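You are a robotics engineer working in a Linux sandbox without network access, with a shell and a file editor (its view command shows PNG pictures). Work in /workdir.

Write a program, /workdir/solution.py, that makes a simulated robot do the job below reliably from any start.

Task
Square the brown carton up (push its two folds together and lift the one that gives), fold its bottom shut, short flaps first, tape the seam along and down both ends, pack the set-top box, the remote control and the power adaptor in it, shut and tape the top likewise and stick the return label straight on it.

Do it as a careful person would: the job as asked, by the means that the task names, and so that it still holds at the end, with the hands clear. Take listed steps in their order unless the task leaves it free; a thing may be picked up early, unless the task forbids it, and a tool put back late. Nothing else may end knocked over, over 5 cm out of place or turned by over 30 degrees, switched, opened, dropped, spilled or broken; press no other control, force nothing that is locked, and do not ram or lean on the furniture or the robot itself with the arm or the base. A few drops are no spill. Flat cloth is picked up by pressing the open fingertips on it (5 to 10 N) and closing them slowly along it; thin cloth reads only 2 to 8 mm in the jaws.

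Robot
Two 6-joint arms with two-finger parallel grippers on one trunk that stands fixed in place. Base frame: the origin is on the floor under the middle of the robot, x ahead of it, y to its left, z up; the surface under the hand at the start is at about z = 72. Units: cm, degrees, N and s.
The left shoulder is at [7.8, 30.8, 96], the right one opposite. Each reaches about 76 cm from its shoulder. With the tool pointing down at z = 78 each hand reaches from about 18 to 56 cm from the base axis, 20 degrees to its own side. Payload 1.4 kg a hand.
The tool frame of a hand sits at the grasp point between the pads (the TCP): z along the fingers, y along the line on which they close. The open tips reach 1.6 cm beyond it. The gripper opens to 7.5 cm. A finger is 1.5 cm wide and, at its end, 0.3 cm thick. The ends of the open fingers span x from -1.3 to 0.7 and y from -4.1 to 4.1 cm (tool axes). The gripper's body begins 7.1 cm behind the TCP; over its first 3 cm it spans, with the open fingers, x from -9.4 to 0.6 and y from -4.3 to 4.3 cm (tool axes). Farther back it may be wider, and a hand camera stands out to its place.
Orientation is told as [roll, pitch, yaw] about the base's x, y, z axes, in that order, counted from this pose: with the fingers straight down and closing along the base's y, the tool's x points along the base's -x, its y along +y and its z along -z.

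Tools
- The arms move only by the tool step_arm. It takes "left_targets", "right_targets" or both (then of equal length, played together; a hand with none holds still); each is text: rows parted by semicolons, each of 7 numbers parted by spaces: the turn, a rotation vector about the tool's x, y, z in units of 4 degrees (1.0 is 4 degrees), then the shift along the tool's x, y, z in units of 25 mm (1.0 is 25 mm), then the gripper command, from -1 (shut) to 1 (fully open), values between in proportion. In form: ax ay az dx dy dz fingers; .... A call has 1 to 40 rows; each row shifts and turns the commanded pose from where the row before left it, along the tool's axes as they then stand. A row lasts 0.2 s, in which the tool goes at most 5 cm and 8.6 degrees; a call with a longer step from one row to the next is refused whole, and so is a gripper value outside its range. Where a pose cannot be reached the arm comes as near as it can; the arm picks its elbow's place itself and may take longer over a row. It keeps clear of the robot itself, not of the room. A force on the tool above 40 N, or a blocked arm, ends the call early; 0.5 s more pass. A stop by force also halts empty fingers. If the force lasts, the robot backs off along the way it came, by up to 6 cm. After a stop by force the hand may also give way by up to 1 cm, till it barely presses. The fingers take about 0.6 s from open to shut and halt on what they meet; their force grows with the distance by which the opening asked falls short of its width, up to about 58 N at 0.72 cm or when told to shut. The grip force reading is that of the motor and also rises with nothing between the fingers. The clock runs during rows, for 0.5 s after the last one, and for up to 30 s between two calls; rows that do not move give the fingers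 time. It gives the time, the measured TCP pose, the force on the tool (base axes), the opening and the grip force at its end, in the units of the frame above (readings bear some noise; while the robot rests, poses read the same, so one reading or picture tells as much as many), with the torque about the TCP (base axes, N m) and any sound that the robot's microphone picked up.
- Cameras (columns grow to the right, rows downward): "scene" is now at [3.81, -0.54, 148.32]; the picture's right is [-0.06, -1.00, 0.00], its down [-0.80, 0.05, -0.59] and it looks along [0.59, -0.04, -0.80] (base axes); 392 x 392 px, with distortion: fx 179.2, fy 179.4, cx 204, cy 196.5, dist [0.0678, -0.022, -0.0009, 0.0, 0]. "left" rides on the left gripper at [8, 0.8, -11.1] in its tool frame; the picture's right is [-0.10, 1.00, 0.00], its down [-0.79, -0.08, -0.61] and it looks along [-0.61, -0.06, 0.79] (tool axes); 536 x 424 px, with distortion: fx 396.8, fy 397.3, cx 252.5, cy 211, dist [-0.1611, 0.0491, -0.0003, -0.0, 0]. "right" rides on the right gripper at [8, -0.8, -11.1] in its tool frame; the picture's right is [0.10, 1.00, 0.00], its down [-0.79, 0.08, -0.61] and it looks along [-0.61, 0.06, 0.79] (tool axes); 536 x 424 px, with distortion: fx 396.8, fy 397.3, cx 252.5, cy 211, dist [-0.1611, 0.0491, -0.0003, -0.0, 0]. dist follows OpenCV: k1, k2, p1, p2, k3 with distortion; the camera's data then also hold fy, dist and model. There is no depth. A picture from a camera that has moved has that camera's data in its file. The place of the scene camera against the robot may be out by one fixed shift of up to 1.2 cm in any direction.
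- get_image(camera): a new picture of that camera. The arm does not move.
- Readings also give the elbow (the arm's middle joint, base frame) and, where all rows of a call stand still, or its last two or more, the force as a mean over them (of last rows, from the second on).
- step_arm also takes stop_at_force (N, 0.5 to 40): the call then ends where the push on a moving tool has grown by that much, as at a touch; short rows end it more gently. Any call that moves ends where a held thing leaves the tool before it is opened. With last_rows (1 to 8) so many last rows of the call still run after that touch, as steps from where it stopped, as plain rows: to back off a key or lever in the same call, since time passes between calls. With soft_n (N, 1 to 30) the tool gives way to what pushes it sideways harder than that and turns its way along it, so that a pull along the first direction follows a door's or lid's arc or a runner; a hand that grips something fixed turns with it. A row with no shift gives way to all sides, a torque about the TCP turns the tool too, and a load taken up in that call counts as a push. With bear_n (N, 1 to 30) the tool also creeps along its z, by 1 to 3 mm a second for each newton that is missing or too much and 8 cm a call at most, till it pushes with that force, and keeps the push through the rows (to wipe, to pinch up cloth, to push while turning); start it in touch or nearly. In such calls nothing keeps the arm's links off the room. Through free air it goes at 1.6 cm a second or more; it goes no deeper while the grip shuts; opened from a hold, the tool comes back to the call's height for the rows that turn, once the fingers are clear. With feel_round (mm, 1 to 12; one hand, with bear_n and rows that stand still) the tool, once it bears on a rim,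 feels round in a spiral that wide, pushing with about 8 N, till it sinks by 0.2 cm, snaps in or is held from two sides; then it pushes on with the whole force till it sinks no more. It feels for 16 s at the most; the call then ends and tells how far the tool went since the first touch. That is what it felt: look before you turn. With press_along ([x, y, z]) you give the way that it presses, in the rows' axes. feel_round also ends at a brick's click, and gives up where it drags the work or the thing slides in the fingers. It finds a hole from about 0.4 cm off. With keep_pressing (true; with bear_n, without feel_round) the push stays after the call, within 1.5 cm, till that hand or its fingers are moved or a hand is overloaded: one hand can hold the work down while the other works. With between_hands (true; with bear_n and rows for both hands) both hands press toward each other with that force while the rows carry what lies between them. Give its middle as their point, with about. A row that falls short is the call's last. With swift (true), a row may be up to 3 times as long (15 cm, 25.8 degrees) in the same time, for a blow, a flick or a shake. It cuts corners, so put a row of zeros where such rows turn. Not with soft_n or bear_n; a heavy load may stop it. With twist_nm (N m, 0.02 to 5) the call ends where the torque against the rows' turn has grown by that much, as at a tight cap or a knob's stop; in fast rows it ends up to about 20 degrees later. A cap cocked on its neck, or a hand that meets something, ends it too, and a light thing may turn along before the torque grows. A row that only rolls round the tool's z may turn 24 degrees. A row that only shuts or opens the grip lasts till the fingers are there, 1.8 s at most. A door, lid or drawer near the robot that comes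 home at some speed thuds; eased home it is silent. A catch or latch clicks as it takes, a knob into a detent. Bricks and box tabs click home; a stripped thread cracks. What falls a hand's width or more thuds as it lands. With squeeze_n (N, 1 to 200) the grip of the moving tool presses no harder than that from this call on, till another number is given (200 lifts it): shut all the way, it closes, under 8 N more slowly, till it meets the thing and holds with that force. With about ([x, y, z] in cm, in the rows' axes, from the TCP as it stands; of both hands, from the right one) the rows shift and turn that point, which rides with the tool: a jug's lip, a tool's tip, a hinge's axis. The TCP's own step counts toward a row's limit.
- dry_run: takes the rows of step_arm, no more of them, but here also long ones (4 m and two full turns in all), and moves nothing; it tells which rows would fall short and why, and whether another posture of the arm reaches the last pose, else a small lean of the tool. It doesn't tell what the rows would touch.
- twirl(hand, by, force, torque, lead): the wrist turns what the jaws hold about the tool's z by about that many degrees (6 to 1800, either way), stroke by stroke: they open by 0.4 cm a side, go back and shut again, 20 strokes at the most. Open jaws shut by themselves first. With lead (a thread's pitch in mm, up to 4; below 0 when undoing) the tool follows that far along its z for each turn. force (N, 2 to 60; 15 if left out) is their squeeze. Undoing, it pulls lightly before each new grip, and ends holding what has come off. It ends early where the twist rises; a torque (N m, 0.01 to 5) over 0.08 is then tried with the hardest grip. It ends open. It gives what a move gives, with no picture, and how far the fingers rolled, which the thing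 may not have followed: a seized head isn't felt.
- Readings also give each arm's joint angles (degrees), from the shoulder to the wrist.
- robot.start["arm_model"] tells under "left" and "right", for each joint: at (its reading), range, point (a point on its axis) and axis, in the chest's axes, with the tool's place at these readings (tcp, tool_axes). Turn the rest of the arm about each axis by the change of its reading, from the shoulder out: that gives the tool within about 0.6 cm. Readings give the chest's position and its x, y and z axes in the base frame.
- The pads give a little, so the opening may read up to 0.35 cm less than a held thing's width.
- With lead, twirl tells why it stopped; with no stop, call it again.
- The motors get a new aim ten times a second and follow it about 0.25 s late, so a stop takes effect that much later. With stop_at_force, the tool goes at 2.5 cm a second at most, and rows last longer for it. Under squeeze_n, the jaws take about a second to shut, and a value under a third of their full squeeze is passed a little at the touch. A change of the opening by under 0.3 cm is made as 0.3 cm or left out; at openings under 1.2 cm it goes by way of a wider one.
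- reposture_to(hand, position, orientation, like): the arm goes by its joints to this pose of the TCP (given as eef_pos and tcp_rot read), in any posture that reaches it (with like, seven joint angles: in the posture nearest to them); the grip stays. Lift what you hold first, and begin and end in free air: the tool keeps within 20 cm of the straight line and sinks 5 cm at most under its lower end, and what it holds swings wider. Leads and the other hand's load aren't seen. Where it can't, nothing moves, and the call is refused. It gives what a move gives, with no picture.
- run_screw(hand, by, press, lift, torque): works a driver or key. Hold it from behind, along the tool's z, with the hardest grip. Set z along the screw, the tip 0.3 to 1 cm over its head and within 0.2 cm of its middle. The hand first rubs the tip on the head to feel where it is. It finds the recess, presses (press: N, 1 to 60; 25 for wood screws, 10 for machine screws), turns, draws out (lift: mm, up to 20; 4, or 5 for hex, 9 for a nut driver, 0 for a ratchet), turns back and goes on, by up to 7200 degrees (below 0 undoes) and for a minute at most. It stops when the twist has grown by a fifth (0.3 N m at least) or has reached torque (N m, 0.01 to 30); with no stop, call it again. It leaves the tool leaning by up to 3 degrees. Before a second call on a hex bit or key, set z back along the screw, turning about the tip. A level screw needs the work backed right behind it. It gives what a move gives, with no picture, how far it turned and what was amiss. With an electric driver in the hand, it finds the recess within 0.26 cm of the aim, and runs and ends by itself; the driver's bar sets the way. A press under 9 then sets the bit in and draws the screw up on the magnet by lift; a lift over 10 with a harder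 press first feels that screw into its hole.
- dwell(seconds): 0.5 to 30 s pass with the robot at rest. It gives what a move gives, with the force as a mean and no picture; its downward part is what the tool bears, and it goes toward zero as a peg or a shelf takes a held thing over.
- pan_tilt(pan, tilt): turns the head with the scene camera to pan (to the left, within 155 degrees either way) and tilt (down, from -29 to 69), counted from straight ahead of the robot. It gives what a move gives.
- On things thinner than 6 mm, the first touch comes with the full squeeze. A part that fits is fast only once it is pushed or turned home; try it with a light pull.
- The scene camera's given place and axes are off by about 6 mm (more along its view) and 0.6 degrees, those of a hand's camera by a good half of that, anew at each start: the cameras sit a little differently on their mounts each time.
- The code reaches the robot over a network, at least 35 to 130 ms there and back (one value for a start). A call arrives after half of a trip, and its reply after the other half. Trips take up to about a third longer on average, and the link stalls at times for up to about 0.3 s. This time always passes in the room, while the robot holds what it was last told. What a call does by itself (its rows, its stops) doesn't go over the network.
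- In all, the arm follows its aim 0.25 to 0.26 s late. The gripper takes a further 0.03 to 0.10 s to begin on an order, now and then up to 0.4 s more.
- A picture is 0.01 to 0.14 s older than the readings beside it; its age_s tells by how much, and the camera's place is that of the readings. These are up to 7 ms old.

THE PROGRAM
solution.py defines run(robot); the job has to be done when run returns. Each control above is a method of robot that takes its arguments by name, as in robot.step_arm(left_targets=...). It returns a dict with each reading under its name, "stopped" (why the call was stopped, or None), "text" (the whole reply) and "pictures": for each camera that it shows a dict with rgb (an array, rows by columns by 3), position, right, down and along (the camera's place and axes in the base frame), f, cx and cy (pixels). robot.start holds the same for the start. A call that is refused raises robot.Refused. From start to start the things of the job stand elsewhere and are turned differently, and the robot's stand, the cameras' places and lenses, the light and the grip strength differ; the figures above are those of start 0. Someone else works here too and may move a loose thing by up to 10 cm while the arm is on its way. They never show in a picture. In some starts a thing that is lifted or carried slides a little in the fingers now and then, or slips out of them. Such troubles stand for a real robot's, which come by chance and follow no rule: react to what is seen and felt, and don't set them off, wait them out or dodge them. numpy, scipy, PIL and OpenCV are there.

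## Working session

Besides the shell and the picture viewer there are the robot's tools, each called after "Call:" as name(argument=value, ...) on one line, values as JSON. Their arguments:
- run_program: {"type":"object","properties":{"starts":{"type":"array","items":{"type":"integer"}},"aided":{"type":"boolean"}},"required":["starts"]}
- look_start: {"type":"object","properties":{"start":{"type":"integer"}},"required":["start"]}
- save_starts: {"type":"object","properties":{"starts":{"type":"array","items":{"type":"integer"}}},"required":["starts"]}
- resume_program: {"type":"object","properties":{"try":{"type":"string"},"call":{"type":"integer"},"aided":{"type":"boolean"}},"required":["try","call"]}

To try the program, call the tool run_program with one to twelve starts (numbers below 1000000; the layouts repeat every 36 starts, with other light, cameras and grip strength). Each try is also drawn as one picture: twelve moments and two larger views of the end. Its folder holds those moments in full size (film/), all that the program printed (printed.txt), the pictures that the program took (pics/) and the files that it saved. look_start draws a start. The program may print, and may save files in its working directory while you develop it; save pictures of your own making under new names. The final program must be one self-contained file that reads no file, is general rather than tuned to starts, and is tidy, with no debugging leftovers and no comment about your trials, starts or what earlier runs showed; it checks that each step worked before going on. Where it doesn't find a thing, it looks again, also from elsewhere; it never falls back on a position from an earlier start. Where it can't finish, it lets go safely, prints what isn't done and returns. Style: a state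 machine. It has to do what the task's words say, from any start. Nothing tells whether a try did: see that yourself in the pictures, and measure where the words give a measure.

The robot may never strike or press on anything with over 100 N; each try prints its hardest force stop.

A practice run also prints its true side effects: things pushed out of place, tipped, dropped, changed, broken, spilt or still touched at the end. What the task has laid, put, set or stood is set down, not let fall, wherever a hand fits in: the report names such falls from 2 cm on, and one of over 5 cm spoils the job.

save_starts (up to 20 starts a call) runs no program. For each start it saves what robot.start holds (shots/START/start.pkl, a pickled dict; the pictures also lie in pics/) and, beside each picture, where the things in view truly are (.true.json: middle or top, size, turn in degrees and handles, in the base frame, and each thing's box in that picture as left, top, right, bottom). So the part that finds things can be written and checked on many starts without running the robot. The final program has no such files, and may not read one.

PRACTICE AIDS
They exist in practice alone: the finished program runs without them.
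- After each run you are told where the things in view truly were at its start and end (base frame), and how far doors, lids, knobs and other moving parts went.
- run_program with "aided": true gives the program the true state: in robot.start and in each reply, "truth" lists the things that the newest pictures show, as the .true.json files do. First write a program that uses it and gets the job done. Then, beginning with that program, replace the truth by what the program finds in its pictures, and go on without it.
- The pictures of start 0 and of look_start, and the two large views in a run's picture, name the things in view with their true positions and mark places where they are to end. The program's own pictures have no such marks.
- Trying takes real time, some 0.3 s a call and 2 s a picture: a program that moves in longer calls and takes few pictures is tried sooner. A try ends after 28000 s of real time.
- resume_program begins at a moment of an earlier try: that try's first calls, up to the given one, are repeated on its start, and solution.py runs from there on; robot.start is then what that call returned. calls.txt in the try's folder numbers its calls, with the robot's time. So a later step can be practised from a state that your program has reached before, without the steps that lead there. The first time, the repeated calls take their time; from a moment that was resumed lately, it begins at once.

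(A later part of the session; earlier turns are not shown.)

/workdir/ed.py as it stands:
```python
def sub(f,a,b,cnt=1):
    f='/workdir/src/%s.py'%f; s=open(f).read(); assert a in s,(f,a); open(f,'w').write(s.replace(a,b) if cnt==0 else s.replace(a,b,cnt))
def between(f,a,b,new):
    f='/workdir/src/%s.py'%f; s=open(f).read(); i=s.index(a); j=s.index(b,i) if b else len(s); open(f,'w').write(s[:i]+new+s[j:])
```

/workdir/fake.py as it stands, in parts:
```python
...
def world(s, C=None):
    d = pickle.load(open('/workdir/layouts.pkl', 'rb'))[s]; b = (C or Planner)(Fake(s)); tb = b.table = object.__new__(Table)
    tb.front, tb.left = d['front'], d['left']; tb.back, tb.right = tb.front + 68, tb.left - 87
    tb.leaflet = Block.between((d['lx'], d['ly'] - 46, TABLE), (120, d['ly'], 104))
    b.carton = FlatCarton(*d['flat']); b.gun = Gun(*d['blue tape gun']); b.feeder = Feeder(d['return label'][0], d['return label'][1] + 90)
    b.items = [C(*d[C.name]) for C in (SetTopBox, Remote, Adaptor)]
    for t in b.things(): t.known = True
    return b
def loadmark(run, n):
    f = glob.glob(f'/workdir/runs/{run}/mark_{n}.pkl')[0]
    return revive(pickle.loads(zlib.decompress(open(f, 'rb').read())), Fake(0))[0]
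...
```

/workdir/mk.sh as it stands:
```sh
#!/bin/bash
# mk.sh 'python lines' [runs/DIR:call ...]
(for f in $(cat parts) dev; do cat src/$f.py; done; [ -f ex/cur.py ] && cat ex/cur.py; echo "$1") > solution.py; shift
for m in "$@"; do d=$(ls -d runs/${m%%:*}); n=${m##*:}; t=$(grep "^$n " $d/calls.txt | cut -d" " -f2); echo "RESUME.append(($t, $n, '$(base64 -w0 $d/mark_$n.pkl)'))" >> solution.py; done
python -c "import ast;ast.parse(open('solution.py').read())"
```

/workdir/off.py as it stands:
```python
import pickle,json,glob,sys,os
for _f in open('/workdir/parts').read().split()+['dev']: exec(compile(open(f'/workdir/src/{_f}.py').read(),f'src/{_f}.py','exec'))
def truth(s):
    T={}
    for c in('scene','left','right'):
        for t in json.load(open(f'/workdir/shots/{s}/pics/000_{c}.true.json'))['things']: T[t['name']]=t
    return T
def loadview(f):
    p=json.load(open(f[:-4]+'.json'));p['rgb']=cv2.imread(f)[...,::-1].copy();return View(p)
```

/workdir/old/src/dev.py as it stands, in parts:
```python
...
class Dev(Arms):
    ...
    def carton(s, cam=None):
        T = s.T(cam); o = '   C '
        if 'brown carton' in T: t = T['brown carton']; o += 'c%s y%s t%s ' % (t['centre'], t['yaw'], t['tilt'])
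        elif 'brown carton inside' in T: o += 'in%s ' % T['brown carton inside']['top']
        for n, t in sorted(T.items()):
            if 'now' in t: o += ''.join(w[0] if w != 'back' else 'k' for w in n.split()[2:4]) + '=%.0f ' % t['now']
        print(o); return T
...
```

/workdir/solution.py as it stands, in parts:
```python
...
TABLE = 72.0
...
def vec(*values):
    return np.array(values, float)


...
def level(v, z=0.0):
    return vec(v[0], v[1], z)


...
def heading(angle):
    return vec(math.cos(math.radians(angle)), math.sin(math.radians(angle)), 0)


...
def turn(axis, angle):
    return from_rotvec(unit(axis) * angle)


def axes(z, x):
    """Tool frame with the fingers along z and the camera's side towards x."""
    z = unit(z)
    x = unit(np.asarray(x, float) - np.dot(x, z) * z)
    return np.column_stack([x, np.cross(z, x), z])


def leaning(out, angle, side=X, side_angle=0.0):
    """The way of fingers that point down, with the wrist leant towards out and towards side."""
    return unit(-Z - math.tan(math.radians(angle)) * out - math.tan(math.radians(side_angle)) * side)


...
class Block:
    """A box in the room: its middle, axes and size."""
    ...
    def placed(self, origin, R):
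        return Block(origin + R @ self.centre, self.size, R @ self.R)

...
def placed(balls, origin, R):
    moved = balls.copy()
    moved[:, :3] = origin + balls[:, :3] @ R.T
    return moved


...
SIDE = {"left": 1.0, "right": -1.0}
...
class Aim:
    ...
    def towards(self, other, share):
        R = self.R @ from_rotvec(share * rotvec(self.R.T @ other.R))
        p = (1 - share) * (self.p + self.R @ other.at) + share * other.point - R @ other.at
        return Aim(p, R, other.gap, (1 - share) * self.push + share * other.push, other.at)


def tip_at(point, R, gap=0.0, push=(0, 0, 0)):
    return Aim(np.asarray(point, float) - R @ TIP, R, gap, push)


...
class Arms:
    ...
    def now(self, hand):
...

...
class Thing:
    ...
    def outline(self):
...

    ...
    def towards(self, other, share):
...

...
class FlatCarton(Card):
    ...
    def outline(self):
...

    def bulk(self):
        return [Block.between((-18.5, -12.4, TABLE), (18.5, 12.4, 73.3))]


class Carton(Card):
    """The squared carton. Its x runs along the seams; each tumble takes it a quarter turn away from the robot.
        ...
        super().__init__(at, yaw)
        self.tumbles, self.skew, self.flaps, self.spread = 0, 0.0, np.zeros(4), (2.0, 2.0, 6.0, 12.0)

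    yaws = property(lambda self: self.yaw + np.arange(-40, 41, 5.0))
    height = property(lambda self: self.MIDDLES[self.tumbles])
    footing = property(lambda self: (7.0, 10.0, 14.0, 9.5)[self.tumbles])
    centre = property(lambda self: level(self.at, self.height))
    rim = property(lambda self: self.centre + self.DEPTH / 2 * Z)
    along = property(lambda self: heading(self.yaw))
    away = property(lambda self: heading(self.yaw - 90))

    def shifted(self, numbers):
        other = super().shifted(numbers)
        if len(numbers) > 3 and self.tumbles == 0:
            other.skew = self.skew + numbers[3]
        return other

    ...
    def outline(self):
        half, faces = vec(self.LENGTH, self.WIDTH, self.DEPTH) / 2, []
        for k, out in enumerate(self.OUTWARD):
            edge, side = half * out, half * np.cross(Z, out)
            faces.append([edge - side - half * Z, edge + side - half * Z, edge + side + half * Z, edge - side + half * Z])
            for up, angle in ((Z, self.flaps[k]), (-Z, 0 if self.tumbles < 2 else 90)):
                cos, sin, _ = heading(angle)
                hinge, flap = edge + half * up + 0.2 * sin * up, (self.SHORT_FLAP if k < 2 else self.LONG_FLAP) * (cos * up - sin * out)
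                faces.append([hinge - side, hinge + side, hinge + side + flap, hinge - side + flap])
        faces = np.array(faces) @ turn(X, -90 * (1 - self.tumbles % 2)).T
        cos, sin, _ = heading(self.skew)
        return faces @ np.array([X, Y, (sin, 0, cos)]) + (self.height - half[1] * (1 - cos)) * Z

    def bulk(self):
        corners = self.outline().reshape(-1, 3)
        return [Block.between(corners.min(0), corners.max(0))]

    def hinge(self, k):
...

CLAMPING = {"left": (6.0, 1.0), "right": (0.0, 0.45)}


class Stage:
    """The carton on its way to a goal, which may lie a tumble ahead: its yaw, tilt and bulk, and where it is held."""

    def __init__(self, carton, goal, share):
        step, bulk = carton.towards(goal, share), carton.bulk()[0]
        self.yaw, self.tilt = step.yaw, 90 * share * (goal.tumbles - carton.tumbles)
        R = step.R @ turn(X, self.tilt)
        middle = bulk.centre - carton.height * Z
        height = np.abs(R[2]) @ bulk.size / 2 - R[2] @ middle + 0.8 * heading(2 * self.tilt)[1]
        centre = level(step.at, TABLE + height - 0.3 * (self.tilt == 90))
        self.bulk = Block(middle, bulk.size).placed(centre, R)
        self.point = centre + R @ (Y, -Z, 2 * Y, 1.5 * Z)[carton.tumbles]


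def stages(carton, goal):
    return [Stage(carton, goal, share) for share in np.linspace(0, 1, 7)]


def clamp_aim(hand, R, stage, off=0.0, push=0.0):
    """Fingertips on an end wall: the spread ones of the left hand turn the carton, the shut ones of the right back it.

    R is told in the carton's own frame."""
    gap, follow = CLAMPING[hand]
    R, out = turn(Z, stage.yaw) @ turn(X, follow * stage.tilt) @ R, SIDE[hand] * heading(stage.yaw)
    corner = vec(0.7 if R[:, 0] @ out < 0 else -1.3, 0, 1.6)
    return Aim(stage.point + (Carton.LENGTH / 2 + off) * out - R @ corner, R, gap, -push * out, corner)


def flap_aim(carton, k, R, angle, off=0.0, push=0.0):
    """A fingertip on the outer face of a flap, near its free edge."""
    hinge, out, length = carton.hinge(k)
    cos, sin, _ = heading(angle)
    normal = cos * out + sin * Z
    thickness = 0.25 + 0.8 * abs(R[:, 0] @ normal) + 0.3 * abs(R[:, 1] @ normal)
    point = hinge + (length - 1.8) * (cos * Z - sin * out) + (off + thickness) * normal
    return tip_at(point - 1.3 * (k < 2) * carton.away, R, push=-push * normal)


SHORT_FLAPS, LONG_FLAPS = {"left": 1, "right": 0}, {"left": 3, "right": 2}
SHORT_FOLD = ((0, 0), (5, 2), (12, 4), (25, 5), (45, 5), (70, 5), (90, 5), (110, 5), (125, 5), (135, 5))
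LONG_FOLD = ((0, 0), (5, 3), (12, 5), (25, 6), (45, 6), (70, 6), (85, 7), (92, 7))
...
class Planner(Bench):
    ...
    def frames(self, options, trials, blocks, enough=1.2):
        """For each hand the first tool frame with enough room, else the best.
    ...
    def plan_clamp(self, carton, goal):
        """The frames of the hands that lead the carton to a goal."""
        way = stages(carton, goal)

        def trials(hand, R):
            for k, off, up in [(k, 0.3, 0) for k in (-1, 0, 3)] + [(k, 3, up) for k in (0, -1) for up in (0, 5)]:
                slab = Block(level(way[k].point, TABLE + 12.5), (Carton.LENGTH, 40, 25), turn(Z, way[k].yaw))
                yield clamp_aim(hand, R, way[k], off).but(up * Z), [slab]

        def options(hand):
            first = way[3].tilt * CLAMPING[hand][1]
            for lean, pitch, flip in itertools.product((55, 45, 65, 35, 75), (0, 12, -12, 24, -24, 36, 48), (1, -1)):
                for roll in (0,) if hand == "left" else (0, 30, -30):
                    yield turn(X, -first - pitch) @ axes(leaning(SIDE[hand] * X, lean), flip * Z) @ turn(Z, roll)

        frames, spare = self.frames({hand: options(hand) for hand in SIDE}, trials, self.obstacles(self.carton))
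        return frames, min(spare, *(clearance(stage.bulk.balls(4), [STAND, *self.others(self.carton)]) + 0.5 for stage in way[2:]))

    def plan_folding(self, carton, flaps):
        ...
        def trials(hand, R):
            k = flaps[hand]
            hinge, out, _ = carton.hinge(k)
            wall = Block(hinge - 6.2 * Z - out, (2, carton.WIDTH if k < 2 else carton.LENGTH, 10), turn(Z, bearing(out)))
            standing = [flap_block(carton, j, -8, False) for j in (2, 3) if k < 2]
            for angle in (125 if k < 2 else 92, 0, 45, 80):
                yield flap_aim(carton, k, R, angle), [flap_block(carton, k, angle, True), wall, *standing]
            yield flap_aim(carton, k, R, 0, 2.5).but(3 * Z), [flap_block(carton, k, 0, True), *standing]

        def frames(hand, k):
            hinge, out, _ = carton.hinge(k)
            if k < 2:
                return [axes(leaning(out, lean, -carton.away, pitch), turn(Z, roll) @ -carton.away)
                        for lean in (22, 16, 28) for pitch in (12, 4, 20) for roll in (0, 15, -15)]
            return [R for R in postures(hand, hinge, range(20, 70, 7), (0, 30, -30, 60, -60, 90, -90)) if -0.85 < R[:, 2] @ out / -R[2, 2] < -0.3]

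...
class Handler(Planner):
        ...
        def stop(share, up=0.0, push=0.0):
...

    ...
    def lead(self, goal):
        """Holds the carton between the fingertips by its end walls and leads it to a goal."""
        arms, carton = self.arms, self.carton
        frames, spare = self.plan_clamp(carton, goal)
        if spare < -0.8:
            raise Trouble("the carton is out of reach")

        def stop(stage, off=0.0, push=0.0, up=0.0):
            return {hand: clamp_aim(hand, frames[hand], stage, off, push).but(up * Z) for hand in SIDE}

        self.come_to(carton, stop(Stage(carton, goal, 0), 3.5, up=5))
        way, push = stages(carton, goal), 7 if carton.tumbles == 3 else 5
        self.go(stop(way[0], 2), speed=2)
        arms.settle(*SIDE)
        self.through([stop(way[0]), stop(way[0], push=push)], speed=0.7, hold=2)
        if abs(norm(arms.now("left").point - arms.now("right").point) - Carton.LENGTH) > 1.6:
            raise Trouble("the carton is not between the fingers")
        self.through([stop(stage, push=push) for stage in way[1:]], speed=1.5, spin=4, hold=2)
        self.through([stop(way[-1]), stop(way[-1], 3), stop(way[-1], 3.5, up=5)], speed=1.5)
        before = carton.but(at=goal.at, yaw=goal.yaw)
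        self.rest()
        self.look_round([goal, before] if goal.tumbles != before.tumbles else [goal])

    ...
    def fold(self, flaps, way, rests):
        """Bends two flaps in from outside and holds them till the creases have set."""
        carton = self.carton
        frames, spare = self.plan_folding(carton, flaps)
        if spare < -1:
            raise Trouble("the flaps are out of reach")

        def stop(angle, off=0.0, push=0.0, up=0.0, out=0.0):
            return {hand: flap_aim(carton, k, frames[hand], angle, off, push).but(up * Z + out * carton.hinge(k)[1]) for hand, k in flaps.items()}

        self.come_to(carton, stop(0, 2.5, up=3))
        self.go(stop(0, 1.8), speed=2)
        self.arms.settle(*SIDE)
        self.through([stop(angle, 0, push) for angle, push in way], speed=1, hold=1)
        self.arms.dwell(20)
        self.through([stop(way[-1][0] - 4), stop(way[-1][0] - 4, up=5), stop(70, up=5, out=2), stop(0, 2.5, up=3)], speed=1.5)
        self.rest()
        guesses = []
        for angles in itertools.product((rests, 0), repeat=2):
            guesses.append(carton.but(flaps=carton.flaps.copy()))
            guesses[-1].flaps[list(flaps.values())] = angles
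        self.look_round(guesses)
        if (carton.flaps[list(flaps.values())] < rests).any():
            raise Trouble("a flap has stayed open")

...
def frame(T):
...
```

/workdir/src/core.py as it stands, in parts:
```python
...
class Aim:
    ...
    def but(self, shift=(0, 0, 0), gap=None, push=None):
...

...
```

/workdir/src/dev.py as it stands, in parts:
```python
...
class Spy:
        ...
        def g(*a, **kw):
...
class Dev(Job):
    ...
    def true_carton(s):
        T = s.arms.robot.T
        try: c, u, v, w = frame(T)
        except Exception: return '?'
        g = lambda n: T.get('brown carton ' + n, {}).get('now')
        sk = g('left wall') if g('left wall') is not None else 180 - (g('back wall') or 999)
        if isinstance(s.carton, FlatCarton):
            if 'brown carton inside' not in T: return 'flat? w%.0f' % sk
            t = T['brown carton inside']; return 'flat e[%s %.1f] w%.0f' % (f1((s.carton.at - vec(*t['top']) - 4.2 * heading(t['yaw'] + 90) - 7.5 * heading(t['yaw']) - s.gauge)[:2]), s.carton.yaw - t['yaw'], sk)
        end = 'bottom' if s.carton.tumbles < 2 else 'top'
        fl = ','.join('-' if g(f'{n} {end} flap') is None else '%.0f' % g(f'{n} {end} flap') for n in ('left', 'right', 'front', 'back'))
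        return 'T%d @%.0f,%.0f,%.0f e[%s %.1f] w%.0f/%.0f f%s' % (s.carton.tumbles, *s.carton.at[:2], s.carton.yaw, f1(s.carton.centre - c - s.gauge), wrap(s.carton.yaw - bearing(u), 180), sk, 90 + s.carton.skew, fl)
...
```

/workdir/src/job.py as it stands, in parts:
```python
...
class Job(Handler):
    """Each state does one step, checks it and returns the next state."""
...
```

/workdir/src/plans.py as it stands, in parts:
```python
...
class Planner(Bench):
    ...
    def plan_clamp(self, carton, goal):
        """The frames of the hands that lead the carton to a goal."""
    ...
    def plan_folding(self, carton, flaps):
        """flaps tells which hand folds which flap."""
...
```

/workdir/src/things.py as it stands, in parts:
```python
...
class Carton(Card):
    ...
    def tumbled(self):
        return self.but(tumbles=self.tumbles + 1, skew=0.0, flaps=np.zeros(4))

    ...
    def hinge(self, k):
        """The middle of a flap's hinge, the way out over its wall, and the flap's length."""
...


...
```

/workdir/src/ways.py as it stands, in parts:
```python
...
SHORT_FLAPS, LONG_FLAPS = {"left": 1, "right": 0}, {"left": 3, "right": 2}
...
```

```bash
cd /workdir; rm ex/cur.py; python - <<'E'
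from ed import *
between('ways','CLAMPING =','def flap_aim','''class Stage:
    """The carton on its way to a goal, which may lie a tumble ahead: its yaw, tilt and bulk, and where it is held.

    For a tumble it is held near and low, so that its weight keeps the far edge on the table."""

    TIPPING, SLIDING = ((0, 3.3, -0.5), (0, 4.5, -2.8), (0, 2.8, -2.5)), (-1.5, 1.0, -1.5, 0.8)

    def __init__(self, carton, goal, share):
        tips, step, bulk = goal.tumbles > carton.tumbles, carton.towards(goal, share), carton.bulk()[0]
        self.yaw, self.tilt = step.yaw, 90 * share * tips
        R = step.R @ turn(X, self.tilt)
        middle = bulk.centre - carton.height * Z
        centre = level(step.at, TABLE + np.abs(R[2]) @ bulk.size / 2 - R[2] @ middle - 0.3 * (self.tilt > 70))
        self.bulk = Block(middle, bulk.size).placed(centre, R)
        self.point = centre + R @ (self.TIPPING[carton.tumbles] if tips else self.SLIDING[carton.tumbles] * Z)


def stages(carton, goal):
    return [Stage(carton, goal, share) for share in np.linspace(0, 1, 7)]


def clamp_aim(hand, R, stage, off=0.0, push=0.0):
    """The end of a finger's back on an end wall, turning half as far as the carton. R is told in the carton's frame."""
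    out = SIDE[hand] * heading(stage.yaw)
    R = turn(Z, stage.yaw) @ turn(X, stage.tilt / 2) @ R
    return tip_at(stage.point + (Carton.LENGTH / 2 + 0.15 + off) * out, R, push=-push * out)


''')
between('plans','''        def options(hand):
            first''','''        frames, spare = self.frames({hand: options''','''        def options(hand):
            pitches = (45, 55, 35, 65, 25) if goal.tumbles > carton.tumbles else (10, 0, 20, 30, 40, -10, -20, 50, 60)
            for pitch, lean, flip in itertools.product(pitches, (40, 46, 35), (1, -1)):
                yield turn(X, -pitch) @ axes(leaning(SIDE[hand] * X, lean), flip * Y)

''')
sub('moves','push = stages(carton, goal), 7 if carton.tumbles == 3 else 5','push = stages(carton, goal), 6 if carton.taped else 4')
sub('moves','''arms.now("left").point - arms.now("right").point) - Carton.LENGTH) > 1.6''','''arms.now("left").tip - arms.now("right").tip) - Carton.LENGTH) > 1.6''')
sub('things','''    along = property''','''    taped = property(lambda self: self.tumbles > 1 or self.flaps.min() == 90)
    along = property''')
sub('things','''if len(numbers) > 3 and self.tumbles == 0:''','''if len(numbers) > 3 and not self.taped:''')
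between('things','''        faces = np.array(faces) @ turn(X, -90''','''    def bulk(self):
        corners''','''        cos, sin, _ = heading(self.skew)
        faces = np.array(faces) @ np.array([X, (sin, cos, 0), Z]) @ turn(X, 90 * (1 - self.tumbles % 2)).T
        if self.tumbles % 2 == 0:
            faces = faces @ turn(Y, 180).T - half[1] * (1 - cos) * Z
        return faces + self.height * Z

''')
E
python - <<'E'
from fake import *
c=Carton(vec(0,0,0),0); c.skew=20; c.flaps=np.array([10,20,30,40.])
o=c.outline(); print(o[[0,1,3,7,9,10]].mean(1)); print(o[0])
exec(open('runs/050_start14/solution.py').read().split('import pickle')[0])
c=Carton(vec(0,0,0),0); c.skew=20; c.flaps=np.array([10,20,30,40.])
o=c.outline(); print(o[[0,1,3,7,9,10]].mean(1)); print(o[0])
E
```

```text
[[ 11.05   0.    79.33]
 [ 10.43  -8.33  79.33]
 [-11.05   0.    79.33]
 [ -2.02  -8.19  73.79]
 [  2.67  -0.    86.66]
 [  1.83  -7.84  84.36]]
[[ 8.38  4.8  72.  ]
 [13.72  4.8  86.66]
 [13.72 -4.8  86.66]
 [ 8.38 -4.8  72.  ]]
[[-11.05   0.    79.33]
 [-10.43   8.33  79.33]
 [ 11.05   0.    79.33]
 [ -2.02   8.19  73.79]
 [  2.67  -0.    86.66]
 [  1.83   7.84  84.36]]
[[-13.72  -4.8   72.  ]
 [ -8.38  -4.8   86.66]
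 [ -8.38   4.8   86.66]
 [-13.72   4.8   72.  ]]
```

```bash
cd /workdir; python - <<'E'
from ed import *
between('things','''        cos, sin, _ = heading(self.skew)''','''    def bulk(self):
        corners''','''        (cos, sin, _), lying = heading(self.skew), 1 - self.tumbles % 2
        faces = np.array(faces) @ np.array([X, (-sin, cos, 0), Z]) @ turn(X, -90 * lying).T
        return faces + (self.height - lying * half[1] * (1 - cos)) * Z

''')
sub('things','tumbles=self.tumbles + 1, skew=0.0,','tumbles=self.tumbles + 1, skew=0.0 if self.taped else self.skew,')
sub('dev','''sk = g('left wall') if g('left wall') is not None else 180 - (g('back wall') or 999)''','''sk = g('left wall') or g('right wall') or 180 - (g('back wall') or 180)''')
E
python - <<'E'
from fake import *
b=world(14); b.gun.at=vec(40,-58,0)
for tb,yaw in ((0,92),(1,130),(1,95),(2,95)):
    o=[]
    for at in ((37,-20,0),(41,-22,0),(45,-15,0),(46,-28,0),(52,-20,0)):
        c=b.carton=Carton(vec(*at),yaw).but(known=True,tumbles=tb); g=c.tumbled().but(at=vec(45,-15,0),yaw=95)
        o.append((round(b.plan_clamp(c,g)[1],1),round(b.plan_clamp(c,c.but(at=vec(45,-15,0),yaw=225-yaw))[1],1)))
    print(tb,yaw,o)
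E
./mk.sh "STOP_AT=[('tumble',3),('fold_short',3),('fold_long',3),('tape',2)]; TRACE=('tape',)" 043_start14:80
```

```text
0 92 [(1.2, 1.3), (1.4, 1.3), (1.4, 1.3), (1.4, 1.3), (1.4, 1.3)]
1 130 [(-0.9, 0.4), (-4.1, -4.9), (0.9, 1.3), (-8.8, -9.7), (-7.3, -9.6)]
1 95 [(1.3, 1.3), (1.3, 1.3), (1.3, 1.3), (1.3, 1.3), (1.3, 1.3)]
2 95 [(1.5, 1.3), (2.2, 1.3), (1.6, 1.3), (1.3, 1.3), (2.2, 1.3)]
```

Call:
resume_program(try="043_start14", call=80, aided=true)

```text
start 14: the program ran to its end; ended at 318 s after 74 calls; force stops 0; side effects: none; picture: runs/051_start14/film.png
truly, at the start (base frame, cm): brown carton middle [41.0, -13.4, 72.2], turned -88.0 degrees; set-top box middle [30.5, 11.8, 73.4], turned 117.0 degrees; brown carton inside top [36.8, -13.5, 79.8], turned -88.0 degrees; remote control middle [44.9, 20.1, 73.0], turned 17.0 degrees; power adaptor middle [47.5, 6.9, 73.5], turned 150.0 degrees; return label middle [62.3, 10.9, 79.5], turned -73.0 degrees; brown carton front bottom flap middle [32.3, -13.7, 72.2], turned to 0.0 degrees (shut 90.0, open 0.0); brown carton left bottom flap middle [32.6, -10.2, 72.8], turned to 0.0 degrees (shut 90.0, open 0.0); brown carton left wall middle [40.8, -9.9, 72.8], turned to 2.0 degrees (shut 90.0, open 0.0); brown carton back bottom flap middle [32.9, -28.7, 73.1], turned to 0.0 degrees (shut 90.0, open 0.0); brown carton back wall middle [41.6, -28.4, 73.1], turned to 178.0 degrees (shut 90.0, open 0.0); brown carton front top flap middle [49.6, -13.0, 72.2], turned to 0.0 degrees (shut 90.0, open 0.0); brown carton left top flap middle [49.1, -9.5, 72.8], turned to 0.0 degrees (shut 90.0, open 0.0); brown carton back top flap middle [50.2, -28.0, 73.1], turned to 0.0 degrees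 (shut 90.0, open 0.0); blue tape gun middle [51.7, -46.1, 74.9], turned -2.0 degrees; label feeder middle [65.4, 11.8, 75.7], turned -73.0 degrees
truly, at the end (base frame, cm): set-top box middle [30.5, 11.8, 73.4], turned 117.0 degrees; brown carton inside top [38.5, -21.3, 88.6], turned -37.0 degrees; remote control middle [44.9, 20.1, 73.0], turned 17.0 degrees; power adaptor middle [47.5, 6.9, 73.5], turned 150.0 degrees; return label middle [62.3, 10.9, 79.5], turned -73.0 degrees; blue tape gun middle [33.5, -51.8, 74.9], turned 29.0 degrees; brown carton front bottom flap middle [35.7, -25.0, 91.5], turned to 53.2 degrees (shut 90.0, open 0.0); brown carton right bottom flap middle [44.7, -25.8, 89.0], turned to 86.8 degrees (shut 90.0, open 0.0); brown carton front top flap middle [33.9, -27.3, 75.8], turned to 1.2 degrees (shut 90.0, open 0.0); brown carton left bottom flap middle [32.7, -17.1, 88.9], turned to 88.8 degrees (shut 90.0, open 0.0); brown carton right top flap middle [47.6, -28.2, 76.2], turned to -0.0 degrees (shut 90.0, open 0.0); brown carton left wall middle [29.8, -14.7, 84.4], turned to 87.5 degrees (shut 90.0, open 0.0); brown carton back bottom flap middle [43.6, -15.6, 93.0], turned to 1.4 degrees (shut 90.0, open 0.0); brown carton back wall middle [43.6, -15.5, 84.4], turned to 92.5 degrees (shut 90.0, open 0.0); brown carton left top flap middle [29.9, -14.8, 76.2], turned to 1.1 degrees (shut 90.0, open 0.0); brown carton back top flap middle [43.6, -15.5, 75.8], turned to -0.3 degrees (shut 90.0, open 0.0)
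truly, parts that move: brown carton front bottom flap turns from 90 (shut) to 0 (open) degrees: 0 at the start, 0 to 90.3 on the way, 53.2 at the end; brown carton left bottom flap turns from 90 (shut) to 0 (open) degrees: 0 at the start, 0 to 139.3 on the way, 88.8 at the end; brown carton left wall turns from 90 (shut) to 0 (open) degrees: 2 at the start, 2 to 92.3 on the way, 87.5 at the end; brown carton back bottom flap turns from 90 (shut) to 0 (open) degrees: 0 at the start, 0 to 12.8 on the way, 1.4 at the end; brown carton back wall turns from 90 (shut) to 0 (open) degrees: 178 at the start, 87.7 to 178 on the way, 92.5 at the end; brown carton front top flap turns from 90 (shut) to 0 (open) degrees: 0 at the start, 0 to 8.5 on the way, 1.2 at the end; brown carton left top flap turns from 90 (shut) to 0 (open) degrees: 0 at the start, 0 to 1.2 on the way, 1.1 at the end; brown carton back top flap turns from 90 (shut) to 0 (open) degrees: 0 at the start, -1.9 to 0.4 on the way, -0.3 at the end
80 tumble: T1 @45,-15,96 e[0.3 0.7 0.0 1.0] w90/91 f-,-0,1,-
94 fold_short: T1 @45,-15,96 e[0.0 0.6 0.0 1.5] w90/89 f-,83,1,-
fold_long: a flap has stayed open
108 fold_long: T1 @44,-16,131 e[-0.4 0.7 0.0 0.1] w87/85 f89,87,53,-
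fold_long: a flap has stayed open
137 fold_long: T1 @38,-21,143 e[0.1 0.1 0.0 -0.1] w88/83 f89,87,53,1
```

```bash
cd /workdir; sed -n '/^def longhands/,/^def holdflaps/p' ex/lib.py; sed -n '/^def flaphand/,/^def longhands/p' ex/lib.py; ls runs/051*/pics | grep png | tr '\n' ' '; sed -n '108,137p' runs/051*/calls.txt | tr '\n' ';'; python - <<'E'
from fake import *
j=loadmark('051_start14',137); c=j.carton; c.flaps[2:]=0
fr,sp=j.plan_folding(c,LONG_FLAPS); print(sp)
for h,k in LONG_FLAPS.items():
    out=c.hinge(k)[1]; B=np.column_stack([out,c.along,Z]); print(h,B.T@fr[h])
E
```

```text
def longhands(c, t, a, off=0.0, F=0, rim=4.8):
    n = np.cross(t, Z); top = c + rim * Z
    RL = axes(lean(-n, 42, t, 42), t - n); RR = axes(lean(-n, 24, -t, 36), -n)
    return [flaphand(top - 7.6 * n + 0.5 * t, -n, RL, a, off, F), flaphand(top + 7.6 * n, n, RR, a, off, F)]
def lean(out, tau, back, rho):
    return unit(-Z - math.tan(math.radians(tau)) * out - math.tan(math.radians(rho)) * back)
def longflaps(d, hold=20):
    c, t, n = pose(d); top = c + 4.8 * Z
    def tell(a):
        o = ''
        for h, out in (('left', -n), ('right', n)):
            p = d.now(h).tip - top; x = 7.6 - p @ out; b = math.atan2(x, p[2]); m = math.cos(b) * out + math.sin(b) * Z
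            o += ' r%.1f a%.0f F%.1f m%.0f' % (math.hypot(x, p[2]), math.degrees(b), d.force(h) @ m, margin(h, d.aim[h]))
        state(d, tag=str(a) + o)
    h = longhands(c, t, 0, off=1.5)
    d.move([h[0].but(16 * t - 3 * n + 2 * Z), h[0].but(-3 * n + 2 * Z), h[0]], [h[1].but(-14 * t + 4 * Z), h[1].but(4 * Z), h[1]]); d.settle('left', 'right'); state(d, 'scene')
    for a, F in ((0, 0), (5, 3), (12, 5), (25, 6), (45, 6), (70, 6), (85, 7), (92, 7)):
        d.move(*longhands(c, t, a, F=F), speed=1); tell(a)
    d.view('left'); d.view('right'); d.view('scene'); d.mark('held')
    d.robot.dwell(seconds=hold); tell(100)
    d.move(*[[h.but(0 * Z), h.but(4 * Z), h.but(10 * Z)] for h in longhands(c, t, 90)], speed=1); state(d, 'scene')
def holdflaps(d, c, t, at=8.5, rim=5.0, F=15, pitch=42):
def flaphand(hinge, out, R, a, off=0.0, F=0, reach=1.8):
    lam = math.degrees(math.atan2(R[:, 2] @ out, -R[2, 2])); b = math.radians(max(a, lam)); a = math.radians(a)
    e = lambda a: math.cos(a) * Z - math.sin(a) * out
    m = math.cos(b) * out + math.sin(b) * Z
    thick = 0.25 + 0.8 * abs(R[:, 0] @ m) + 0.3 * abs(R[:, 1] @ m)
    return tip_at(hinge + 7.6 * e(a) - reach * e(b) + (off + thick) * m, R, 0, push=-F * m)
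def longhands(c, t, a, off=0.0, F=0, rim=4.8):
100_scene.png 101_scene.png 105_scene.png 106_left.png 107_right.png 115_scene.png 116_scene.png 119_scene.png 120_left.png 121_right.png 130_scene.png 131_scene.png 134_scene.png 135_left.png 136_right.png 144_scene.png 147_scene.png 148_left.png 149_right.png 158_scene.png 162_scene.png 167_scene.png 168_left.png 169_right.png 176_scene.png 108 202.0 s get_image;109 203.0 s get_image;110 208.3 s step_arm;111 209.1 s step_arm;112 209.2 s get_image;113 209.2 s get_image;114 209.3 s get_image;115 210.8 s step_arm;116 211.6 s step_arm;117 213.5 s step_arm;118 216.9 s step_arm;119 219.4 s step_arm;120 223.8 s step_arm;121 223.9 s get_image;122 229.5 s step_arm;123 230.3 s step_arm;124 230.3 s get_image;125 230.4 s get_image;126 230.5 s get_image;127 232.0 s step_arm;128 232.8 s step_arm;129 233.5 s step_arm;130 237.3 s step_arm;131 257.9 s dwell;132 261.4 s step_arm;133 266.7 s step_arm;134 266.7 s get_image;135 268.5 s step_arm;136 269.4 s step_arm;137 270.4 s step_arm;1.4496022683837824
left [[ 0.66  0.66 -0.37]
 [ 0.33 -0.69 -0.64]
 [-0.68  0.3  -0.67]]
right [[ 0.11 -0.84 -0.53]
 [ 0.99  0.03  0.17]
 [ 0.12  0.55 -0.83]]
```

```bash
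cd /workdir; ./mk.sh "STOP_AT=[('fold_long',2),'tape']; TRACE=('fold_long',); SLOW=TRACE" 051_start14:137
```

```text
(no output)
```

Call:
resume_program(try="051_start14", call=137, aided=true)

```text
start 14: the program ran to its end; ended at 327 s after 42 calls; force stops 0; side effects: none; picture: runs/052_start14/film.png
truly, at the start (base frame, cm): brown carton middle [41.0, -13.4, 72.2], turned -88.0 degrees; set-top box middle [30.5, 11.8, 73.4], turned 117.0 degrees; brown carton inside top [36.8, -13.5, 79.8], turned -88.0 degrees; remote control middle [44.9, 20.1, 73.0], turned 17.0 degrees; power adaptor middle [47.5, 6.9, 73.5], turned 150.0 degrees; return label middle [62.3, 10.9, 79.5], turned -73.0 degrees; brown carton front bottom flap middle [32.3, -13.7, 72.2], turned to 0.0 degrees (shut 90.0, open 0.0); brown carton left bottom flap middle [32.6, -10.2, 72.8], turned to 0.0 degrees (shut 90.0, open 0.0); brown carton left wall middle [40.8, -9.9, 72.8], turned to 2.0 degrees (shut 90.0, open 0.0); brown carton back bottom flap middle [32.9, -28.7, 73.1], turned to 0.0 degrees (shut 90.0, open 0.0); brown carton back wall middle [41.6, -28.4, 73.1], turned to 178.0 degrees (shut 90.0, open 0.0); brown carton front top flap middle [49.6, -13.0, 72.2], turned to 0.0 degrees (shut 90.0, open 0.0); brown carton left top flap middle [49.1, -9.5, 72.8], turned to 0.0 degrees (shut 90.0, open 0.0); brown carton back top flap middle [50.2, -28.0, 73.1], turned to 0.0 degrees (shut 90.0, open 0.0); blue tape gun middle [51.7, -46.1, 74.9], turned -2.0 degrees; label feeder middle [65.4, 11.8, 75.7], turned -73.0 degrees
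truly, at the end (base frame, cm): set-top box middle [30.5, 11.8, 73.4], turned 117.0 degrees; brown carton inside top [38.4, -21.6, 88.6], turned -34.0 degrees; remote control middle [44.9, 20.1, 73.0], turned 17.0 degrees; power adaptor middle [47.5, 6.9, 73.5], turned 150.0 degrees; return label middle [62.3, 10.9, 79.5], turned -73.0 degrees; blue tape gun middle [33.5, -51.8, 74.9], turned 29.0 degrees; brown carton front bottom flap middle [35.8, -25.5, 91.5], turned to 53.2 degrees (shut 90.0, open 0.0); brown carton front top flap middle [34.1, -27.9, 75.8], turned to 1.1 degrees (shut 90.0, open 0.0); brown carton right bottom flap middle [44.8, -25.8, 89.0], turned to 87.0 degrees (shut 90.0, open 0.0); brown carton left bottom flap middle [32.4, -17.8, 88.9], turned to 88.8 degrees (shut 90.0, open 0.0); brown carton left wall middle [29.4, -15.5, 84.4], turned to 87.4 degrees (shut 90.0, open 0.0); brown carton right top flap middle [47.9, -28.1, 76.2], turned to -0.0 degrees (shut 90.0, open 0.0); brown carton back bottom flap middle [43.1, -15.7, 93.0], turned to 1.4 degrees (shut 90.0, open 0.0); brown carton left top flap middle [29.4, -15.6, 76.2], turned to 1.1 degrees (shut 90.0, open 0.0); brown carton back wall middle [43.2, -15.6, 84.4], turned to 92.6 degrees (shut 90.0, open 0.0); brown carton back top flap middle [43.2, -15.6, 75.8], turned to -0.4 degrees (shut 90.0, open 0.0)
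truly, parts that move: brown carton front bottom flap turns from 90 (shut) to 0 (open) degrees: 0 at the start, 0 to 90.3 on the way, 53.2 at the end; brown carton left bottom flap turns from 90 (shut) to 0 (open) degrees: 0 at the start, 0 to 139.3 on the way, 88.8 at the end; brown carton left wall turns from 90 (shut) to 0 (open) degrees: 2 at the start, 2 to 92.3 on the way, 87.4 at the end; brown carton back bottom flap turns from 90 (shut) to 0 (open) degrees: 0 at the start, 0 to 12.8 on the way, 1.4 at the end; brown carton back wall turns from 90 (shut) to 0 (open) degrees: 178 at the start, 87.7 to 178 on the way, 92.6 at the end; brown carton front top flap turns from 90 (shut) to 0 (open) degrees: 0 at the start, 0 to 4.4 on the way, 1.1 at the end; brown carton left top flap turns from 90 (shut) to 0 (open) degrees: 0 at the start, 0 to 1.2 on the way, 1.1 at the end; brown carton back top flap turns from 90 (shut) to 0 (open) degrees: 0 at the start, -1.4 to 0.4 on the way, -0.4 at the end
146 l z94.6 d[-0.2 0.0 -0.5] P[-0 -0 -0] F[12 -5 2] r0 | r z94.9 d[0.0 -0.0 -0.1] P[0 0 -0] F[1 -2 2] r0
150 l z94.5 d[0.1 0.2 -0.6] P[0 0 0] F[8 -4 2] r0 | r z94.8 d[-0.1 0.0 -0.2] P[-0 -0 0] F[-2 -1 0] r1
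    c[44.3 -15.6 84.4] v[-0.0 0.0 -1.0] 87/86 f89,87,53,1
152 l z94.6 d[-1.4 -1.0 -0.5] P[-2 -2 -0] F[3 -1 1] r3 | r z95.3 d[1.0 0.2 0.3] P[2 2 -0] F[-5 1 -2] r2
    c[43.1 -16.8 84.4] v[-0.0 0.0 -1.0] 88/86 f89,87,53,2
154 l z94.6 d[-2.6 -1.7 -0.5] P[-4 -3 -1] F[7 -4 2] r5 | r z95.4 d[1.5 0.4 0.4] P[4 3 -1] F[-5 0 -2] r3
    c[41.5 -18.2 84.4] v[-0.0 0.0 -1.0] 88/86 f89,87,53,2
156 l z93.0 d[-3.8 -1.5 -1.8] P[-4 -4 -3] F[4 -3 2] r8 | r z94.9 d[1.5 0.6 0.2] P[4 4 -3] F[-4 1 -3] r4
    c[39.9 -19.6 84.4] v[-0.0 0.0 -1.0] 88/86 f89,85,53,2
158 l z90.4 d[-3.7 -0.3 -3.3] P[-3 -3 -4] F[0 0 -0] r9 | r z92.8 d[0.8 0.1 -0.8] P[3 3 -4] F[-3 -1 -1] r1
    c[38.7 -20.7 84.4] v[-0.0 0.0 -1.0] 88/86 f89,85,53,2
160 l z88.3 d[-2.5 1.1 -3.7] P[-2 -1 -6] F[6 -3 2] r8 | r z89.8 d[-0.5 -0.5 -1.8] P[2 1 -6] F[-0 -2 1] r3
    c[38.0 -21.4 84.4] v[-0.0 0.0 -1.0] 88/86 f89,85,53,2
162 l z87.0 d[-1.9 1.9 -3.6] P[-0 -0 -7] F[2 -0 5] r8 | r z88.5 d[-0.7 -1.0 -1.8] P[0 0 -7] F[-0 -0 6] r4
    c[37.8 -21.7 84.4] v[-0.0 0.0 -1.0] 88/86 f89,86,57,2
164 l z84.8 d[-2.0 2.7 -5.2] P[0 0 -7] F[3 -2 1] r10 | r z87.6 d[-0.8 -1.0 -2.0] P[-0 -0 -7] F[-1 1 5] r5
    c[37.5 -22.2 84.4] v[-0.0 0.0 -1.0] 87/86 f89,87,65,1
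167 l z88.6 d[-0.1 0.6 -1.7] P[-0 -0 -0] F[-1 2 -1] r3 | r z89.2 d[-0.3 -0.3 -0.8] P[0 0 -0] F[4 0 -2] r2
    c[37.7 -21.7 84.4] v[-0.0 0.0 -1.0] 87/86 f89,87,57,1
169 l z94.8 d[0.3 0.2 -0.5] P[-0 -0 -0] F[3 -2 -1] r1 | r z94.5 d[-0.1 -0.1 -0.4] P[0 0 -0] F[-1 0 -3] r1
    c[37.7 -21.7 84.4] v[-0.0 0.0 -1.0] 87/86 f89,87,53,1
171 l z97.1 d[0.1 0.1 0.2] P[-0 -0 -0] F[-7 6 -2] r1 | r z96.6 d[-0.0 -0.0 -0.1] P[0 0 -0] F[4 -0 1] r0
    c[37.7 -21.7 84.4] v[-0.0 0.0 -1.0] 87/86 f89,87,53,1
173 l z98.1 d[0.1 0.0 0.0] P[-0 -0 -0] F[-11 5 -4] r1 | r z98.0 d[0.0 -0.1 -0.1] P[0 0 -0] F[2 1 0] r0
    c[37.7 -21.7 84.4] v[-0.0 0.0 -1.0] 87/86 f89,87,53,1
fold_long: a flap has stayed open
137 fold_long: T1 @38,-22,146 e[0.2 0.1 0.0 -0.1] w87/84 f89,87,53,1
```

```bash
cd /workdir; cat > ex/cur.py <<'E'
def fold(s,*a):
    s.name='fold'; return Job.fold(s,*a)
Dev.fold=fold
E
./mk.sh "STOP_AT=[('fold_long',2),'tape']; TRACE=('fold',); SLOW=TRACE" 051_start14:108
```

```text
(no output)
```

Call:
resume_program(try="051_start14", call=108, aided=true)

```text
start 14: the program ran to its end; ended at 278 s after 53 calls; force stops 0; side effects: none; picture: runs/053_start14/film.png
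truly, at the start (base frame, cm): brown carton middle [41.0, -13.4, 72.2], turned -88.0 degrees; set-top box middle [30.5, 11.8, 73.4], turned 117.0 degrees; brown carton inside top [36.8, -13.5, 79.8], turned -88.0 degrees; remote control middle [44.9, 20.1, 73.0], turned 17.0 degrees; power adaptor middle [47.5, 6.9, 73.5], turned 150.0 degrees; return label middle [62.3, 10.9, 79.5], turned -73.0 degrees; brown carton front bottom flap middle [32.3, -13.7, 72.2], turned to 0.0 degrees (shut 90.0, open 0.0); brown carton left bottom flap middle [32.6, -10.2, 72.8], turned to 0.0 degrees (shut 90.0, open 0.0); brown carton left wall middle [40.8, -9.9, 72.8], turned to 2.0 degrees (shut 90.0, open 0.0); brown carton back bottom flap middle [32.9, -28.7, 73.1], turned to 0.0 degrees (shut 90.0, open 0.0); brown carton back wall middle [41.6, -28.4, 73.1], turned to 178.0 degrees (shut 90.0, open 0.0); brown carton front top flap middle [49.6, -13.0, 72.2], turned to 0.0 degrees (shut 90.0, open 0.0); brown carton left top flap middle [49.1, -9.5, 72.8], turned to 0.0 degrees (shut 90.0, open 0.0); brown carton back top flap middle [50.2, -28.0, 73.1], turned to 0.0 degrees (shut 90.0, open 0.0); blue tape gun middle [51.7, -46.1, 74.9], turned -2.0 degrees; label feeder middle [65.4, 11.8, 75.7], turned -73.0 degrees
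truly, at the end (base frame, cm): brown carton middle [36.4, -25.1, 84.4], turned -41.0 degrees; set-top box middle [30.5, 11.8, 73.4], turned 117.0 degrees; brown carton inside top [41.5, -19.3, 88.6], turned -41.0 degrees; remote control middle [44.9, 20.1, 73.0], turned 17.0 degrees; power adaptor middle [47.5, 6.9, 73.5], turned 150.0 degrees; return label middle [62.3, 10.9, 79.5], turned -73.0 degrees; blue tape gun middle [33.5, -51.8, 74.9], turned 29.0 degrees; brown carton front bottom flap middle [38.4, -22.8, 91.5], turned to 52.9 degrees (shut 90.0, open 0.0); brown carton front top flap middle [36.5, -25.1, 75.8], turned to 1.5 degrees (shut 90.0, open 0.0); brown carton right bottom flap middle [47.4, -24.2, 89.1], turned to 86.1 degrees (shut 90.0, open 0.0); brown carton left bottom flap middle [36.0, -14.8, 88.9], turned to 88.8 degrees (shut 90.0, open 0.0); brown carton right top flap middle [50.2, -26.8, 76.2], turned to -0.0 degrees (shut 90.0, open 0.0); brown carton left wall middle [33.2, -12.2, 84.4], turned to 87.5 degrees (shut 90.0, open 0.0); brown carton back bottom flap middle [46.9, -14.0, 93.0], turned to 1.4 degrees (shut 90.0, open 0.0); brown carton left top flap middle [33.3, -12.3, 76.2], turned to 1.1 degrees (shut 90.0, open 0.0)
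truly, parts that move: brown carton front bottom flap turns from 90 (shut) to 0 (open) degrees: 0 at the start, 0 to 90.3 on the way, 52.9 at the end; brown carton left bottom flap turns from 90 (shut) to 0 (open) degrees: 0 at the start, 0 to 139.3 on the way, 88.8 at the end; brown carton left wall turns from 90 (shut) to 0 (open) degrees: 2 at the start, 2 to 92.3 on the way, 87.5 at the end; brown carton back bottom flap turns from 90 (shut) to 0 (open) degrees: 0 at the start, 0 to 13.5 on the way, 1.4 at the end; brown carton back wall turns from 90 (shut) to 0 (open) degrees: 178 at the start, 87.7 to 178 on the way, 92.5 at the end; brown carton front top flap turns from 90 (shut) to 0 (open) degrees: 0 at the start, 0 to 10.7 on the way, 1.5 at the end; brown carton left top flap turns from 90 (shut) to 0 (open) degrees: 0 at the start, 0 to 1.2 on the way, 1.1 at the end; brown carton back top flap turns from 90 (shut) to 0 (open) degrees: 0 at the start, -2 to 0.4 on the way, -0.1 at the end
128 l z94.6 d[0.4 0.0 -0.5] P[-0 -0 -0] F[-0 0 -2] r0 | r z94.8 d[-0.1 0.1 -0.3] P[0 0 -0] F[-0 -2 2] r0
132 l z94.9 d[-0.0 0.1 -0.1] P[0 0 0] F[8 -4 1] r0 | r z95.1 d[0.2 -0.1 0.0] P[-0 -0 0] F[-5 -1 -2] r1
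    c[45.0 -15.5 84.4] v[-0.0 0.0 -1.0] 89/90 f84,83,1,-0
134 l z95.0 d[-0.5 -0.3 -0.1] P[-2 -2 -0] F[8 -2 2] r1 | r z95.4 d[0.5 0.1 0.3] P[2 2 -0] F[-8 -2 -4] r1
    c[44.8 -15.5 84.4] v[-0.0 0.0 -1.0] 89/90 f84,83,5,5
136 l z94.9 d[-0.5 -0.2 -0.1] P[-4 -3 -1] F[11 -1 3] r1 | r z95.3 d[0.4 0.1 0.2] P[4 3 -1] F[-8 -4 -2] r1
    c[44.9 -15.5 84.4] v[-0.0 0.0 -1.0] 89/90 f84,83,11,10
138 l z94.8 d[0.1 0.3 -0.0] P[-4 -3 -3] F[10 2 2] r1 | r z95.0 d[0.3 -0.1 0.2] P[4 3 -3] F[-8 -5 1] r1
    c[44.9 -15.5 84.4] v[-0.0 0.0 -1.0] 89/90 f84,83,21,13
140 l z93.9 d[1.4 1.0 0.0] P[-3 -3 -4] F[7 5 4] r3 | r z93.7 d[0.1 -0.2 -0.0] P[3 3 -4] F[-5 -4 3] r1
    c[44.7 -15.7 84.4] v[-0.0 0.0 -1.0] 89/90 f87,86,42,14
142 l z91.7 d[2.2 1.7 -0.3] P[-2 -1 -6] F[8 1 5] r5 | r z90.6 d[-0.7 -0.8 -1.0] P[2 1 -6] F[-4 -4 4] r3
    c[43.8 -16.5 84.3] v[0.0 0.0 -1.0] 89/90 f89,89,76,12
144 l z89.6 d[2.1 2.4 -1.1] P[-0 -0 -7] F[5 3 5] r6 | r z89.0 d[-1.4 -1.1 -1.1] P[0 0 -7] F[-3 -3 10] r5
    c[43.2 -16.8 84.3] v[0.0 0.0 -1.0] 87/90 f90,90,90,9
146 l z88.0 d[2.3 2.9 -2.0] P[0 0 -7] F[4 3 6] r7 | r z89.0 d[-1.3 -1.1 -0.4] P[-0 -0 -7] F[-2 -2 11] r4
    c[43.3 -16.7 84.4] v[-0.0 0.0 -1.0] 87/90 f90,90,90,12
149 l z89.0 d[1.9 1.9 -1.4] P[-0 -0 -0] F[3 2 -0] r5 | r z89.8 d[-0.5 -0.6 -0.1] P[0 0 -0] F[-4 -3 -1] r2
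    c[42.9 -17.4 84.8] v[0.1 0.0 -1.0] 87/90 f90,90,90,6
151 l z95.0 d[0.2 0.1 -0.4] P[-0 -0 -0] F[-2 2 -3] r1 | r z94.9 d[0.2 -0.3 0.1] P[0 0 -0] F[-0 -1 -4] r1
    c[41.1 -19.7 84.4] v[-0.0 0.0 -1.0] 88/90 f89,86,53,1
153 l z97.4 d[-0.0 -0.0 0.3] P[-0 -0 -0] F[-9 6 -3] r0 | r z96.9 d[0.2 -0.1 0.3] P[0 0 -0] F[3 1 -0] r1
    c[41.0 -19.7 84.4] v[-0.0 0.0 -1.0] 88/90 f89,86,53,1
155 l z98.3 d[-0.1 0.1 0.3] P[-0 -0 -0] F[-10 4 -3] r0 | r z98.5 d[0.2 -0.2 0.5] P[0 0 -0] F[2 0 2] r1
    c[41.0 -19.7 84.4] v[-0.0 0.0 -1.0] 88/90 f89,86,53,1
fold_long: a flap has stayed open
108 fold_long: T1 @41,-19,140 e[-0.2 0.4 0.0 0.8] w88/84 f89,86,53,1
```

```bash
cd /workdir; python - <<'E'
from ed import *
sub('plans','for lean in (22, 16, 28) for pitch in (12, 4, 20)','for lean in (10, 5, 15) for pitch in (12, 4, 20)')
sub('plans','(125 if k < 2 else 92, 0, 45, 80)','(140 if k < 2 else 92, 0, 45, 80)')
sub('ways','(125, 5), (135, 5))','(125, 5), (138, 5), (148, 5))')
sub('moves','''[stop(way[-1][0] - 4), stop(way[-1][0] - 4, up=5), stop(70, up=5, out=2), stop(0, 2.5, up=3)]''','''[stop(angle - 4) for angle, _ in way[:5:-1]] + [stop(75, up=4), stop(0, 2.5, up=3)]''')
E
./mk.sh "STOP_AT=[('tumble',2),('fold_short',2),('fold_long',2),('tape',2),('tumble',1)]; TRACE=('tape',)" 051_start14:94; rm ex/cur.py; sed -i "s/^Dev.fold=fold//" solution.py
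```

```text
(no output)
```

Call:
resume_program(try="051_start14", call=94, aided=true)

```text
start 14: the program ran to its end; ended at 208 s after 19 calls; force stops 0; side effects: none; picture: runs/054_start14/film.png
truly, at the start (base frame, cm): brown carton middle [41.0, -13.4, 72.2], turned -88.0 degrees; set-top box middle [30.5, 11.8, 73.4], turned 117.0 degrees; brown carton inside top [36.8, -13.5, 79.8], turned -88.0 degrees; remote control middle [44.9, 20.1, 73.0], turned 17.0 degrees; power adaptor middle [47.5, 6.9, 73.5], turned 150.0 degrees; return label middle [62.3, 10.9, 79.5], turned -73.0 degrees; brown carton front bottom flap middle [32.3, -13.7, 72.2], turned to 0.0 degrees (shut 90.0, open 0.0); brown carton left bottom flap middle [32.6, -10.2, 72.8], turned to 0.0 degrees (shut 90.0, open 0.0); brown carton left wall middle [40.8, -9.9, 72.8], turned to 2.0 degrees (shut 90.0, open 0.0); brown carton back bottom flap middle [32.9, -28.7, 73.1], turned to 0.0 degrees (shut 90.0, open 0.0); brown carton back wall middle [41.6, -28.4, 73.1], turned to 178.0 degrees (shut 90.0, open 0.0); brown carton front top flap middle [49.6, -13.0, 72.2], turned to 0.0 degrees (shut 90.0, open 0.0); brown carton left top flap middle [49.1, -9.5, 72.8], turned to 0.0 degrees (shut 90.0, open 0.0); brown carton back top flap middle [50.2, -28.0, 73.1], turned to 0.0 degrees (shut 90.0, open 0.0); blue tape gun middle [51.7, -46.1, 74.9], turned -2.0 degrees; label feeder middle [65.4, 11.8, 75.7], turned -73.0 degrees
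truly, at the end (base frame, cm): brown carton middle [37.5, -16.2, 84.4], turned -83.0 degrees; set-top box middle [30.5, 11.8, 73.4], turned 117.0 degrees; brown carton inside top [45.1, -15.2, 88.6], turned -83.0 degrees; remote control middle [44.9, 20.1, 73.0], turned 17.0 degrees; power adaptor middle [47.5, 6.9, 73.5], turned 150.0 degrees; return label middle [62.3, 10.9, 79.5], turned -73.0 degrees; blue tape gun middle [33.5, -51.8, 74.9], turned 29.0 degrees; brown carton right bottom flap middle [46.2, -24.6, 92.4], turned to 21.3 degrees (shut 90.0, open 0.0); brown carton right wall middle [46.5, -25.9, 84.4], turned to 93.1 degrees (shut 90.0, open 0.0); brown carton front bottom flap middle [37.4, -16.2, 93.0], turned to -1.4 degrees (shut 90.0, open 0.0); brown carton right top flap middle [46.5, -25.9, 76.2], turned to -0.0 degrees (shut 90.0, open 0.0); brown carton front top flap middle [37.6, -16.2, 75.8], turned to 1.6 degrees (shut 90.0, open 0.0)
truly, parts that move: brown carton front bottom flap turns from 90 (shut) to 0 (open) degrees: 0 at the start, -1.5 to 0.7 on the way, -1.4 at the end; brown carton left bottom flap turns from 90 (shut) to 0 (open) degrees: 0 at the start, 0 to 61.6 on the way, 34.9 at the end; brown carton left wall turns from 90 (shut) to 0 (open) degrees: 2 at the start, 2 to 97.6 on the way, 93.1 at the end; brown carton back bottom flap turns from 90 (shut) to 0 (open) degrees: 0 at the start, -10.1 to 0 on the way, -1.4 at the end; brown carton back wall turns from 90 (shut) to 0 (open) degrees: 178 at the start, 82.4 to 178 on the way, 86.9 at the end; brown carton front top flap turns from 90 (shut) to 0 (open) degrees: 0 at the start, 0 to 1.6 on the way, 1.6 at the end; brown carton left top flap turns from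 90 (shut) to 0 (open) degrees: 0 at the start, 0 to 1.2 on the way, 1.1 at the end; brown carton back top flap turns from 90 (shut) to 0 (open) degrees: 0 at the start, -1.1 to 9.9 on the way, 9.9 at the end
fold_short: a flap has stayed open
94 fold_short: T1 @45,-15,98 e[0.2 0.5 0.0 1.0] w93/93 f-,21,-1,-
```

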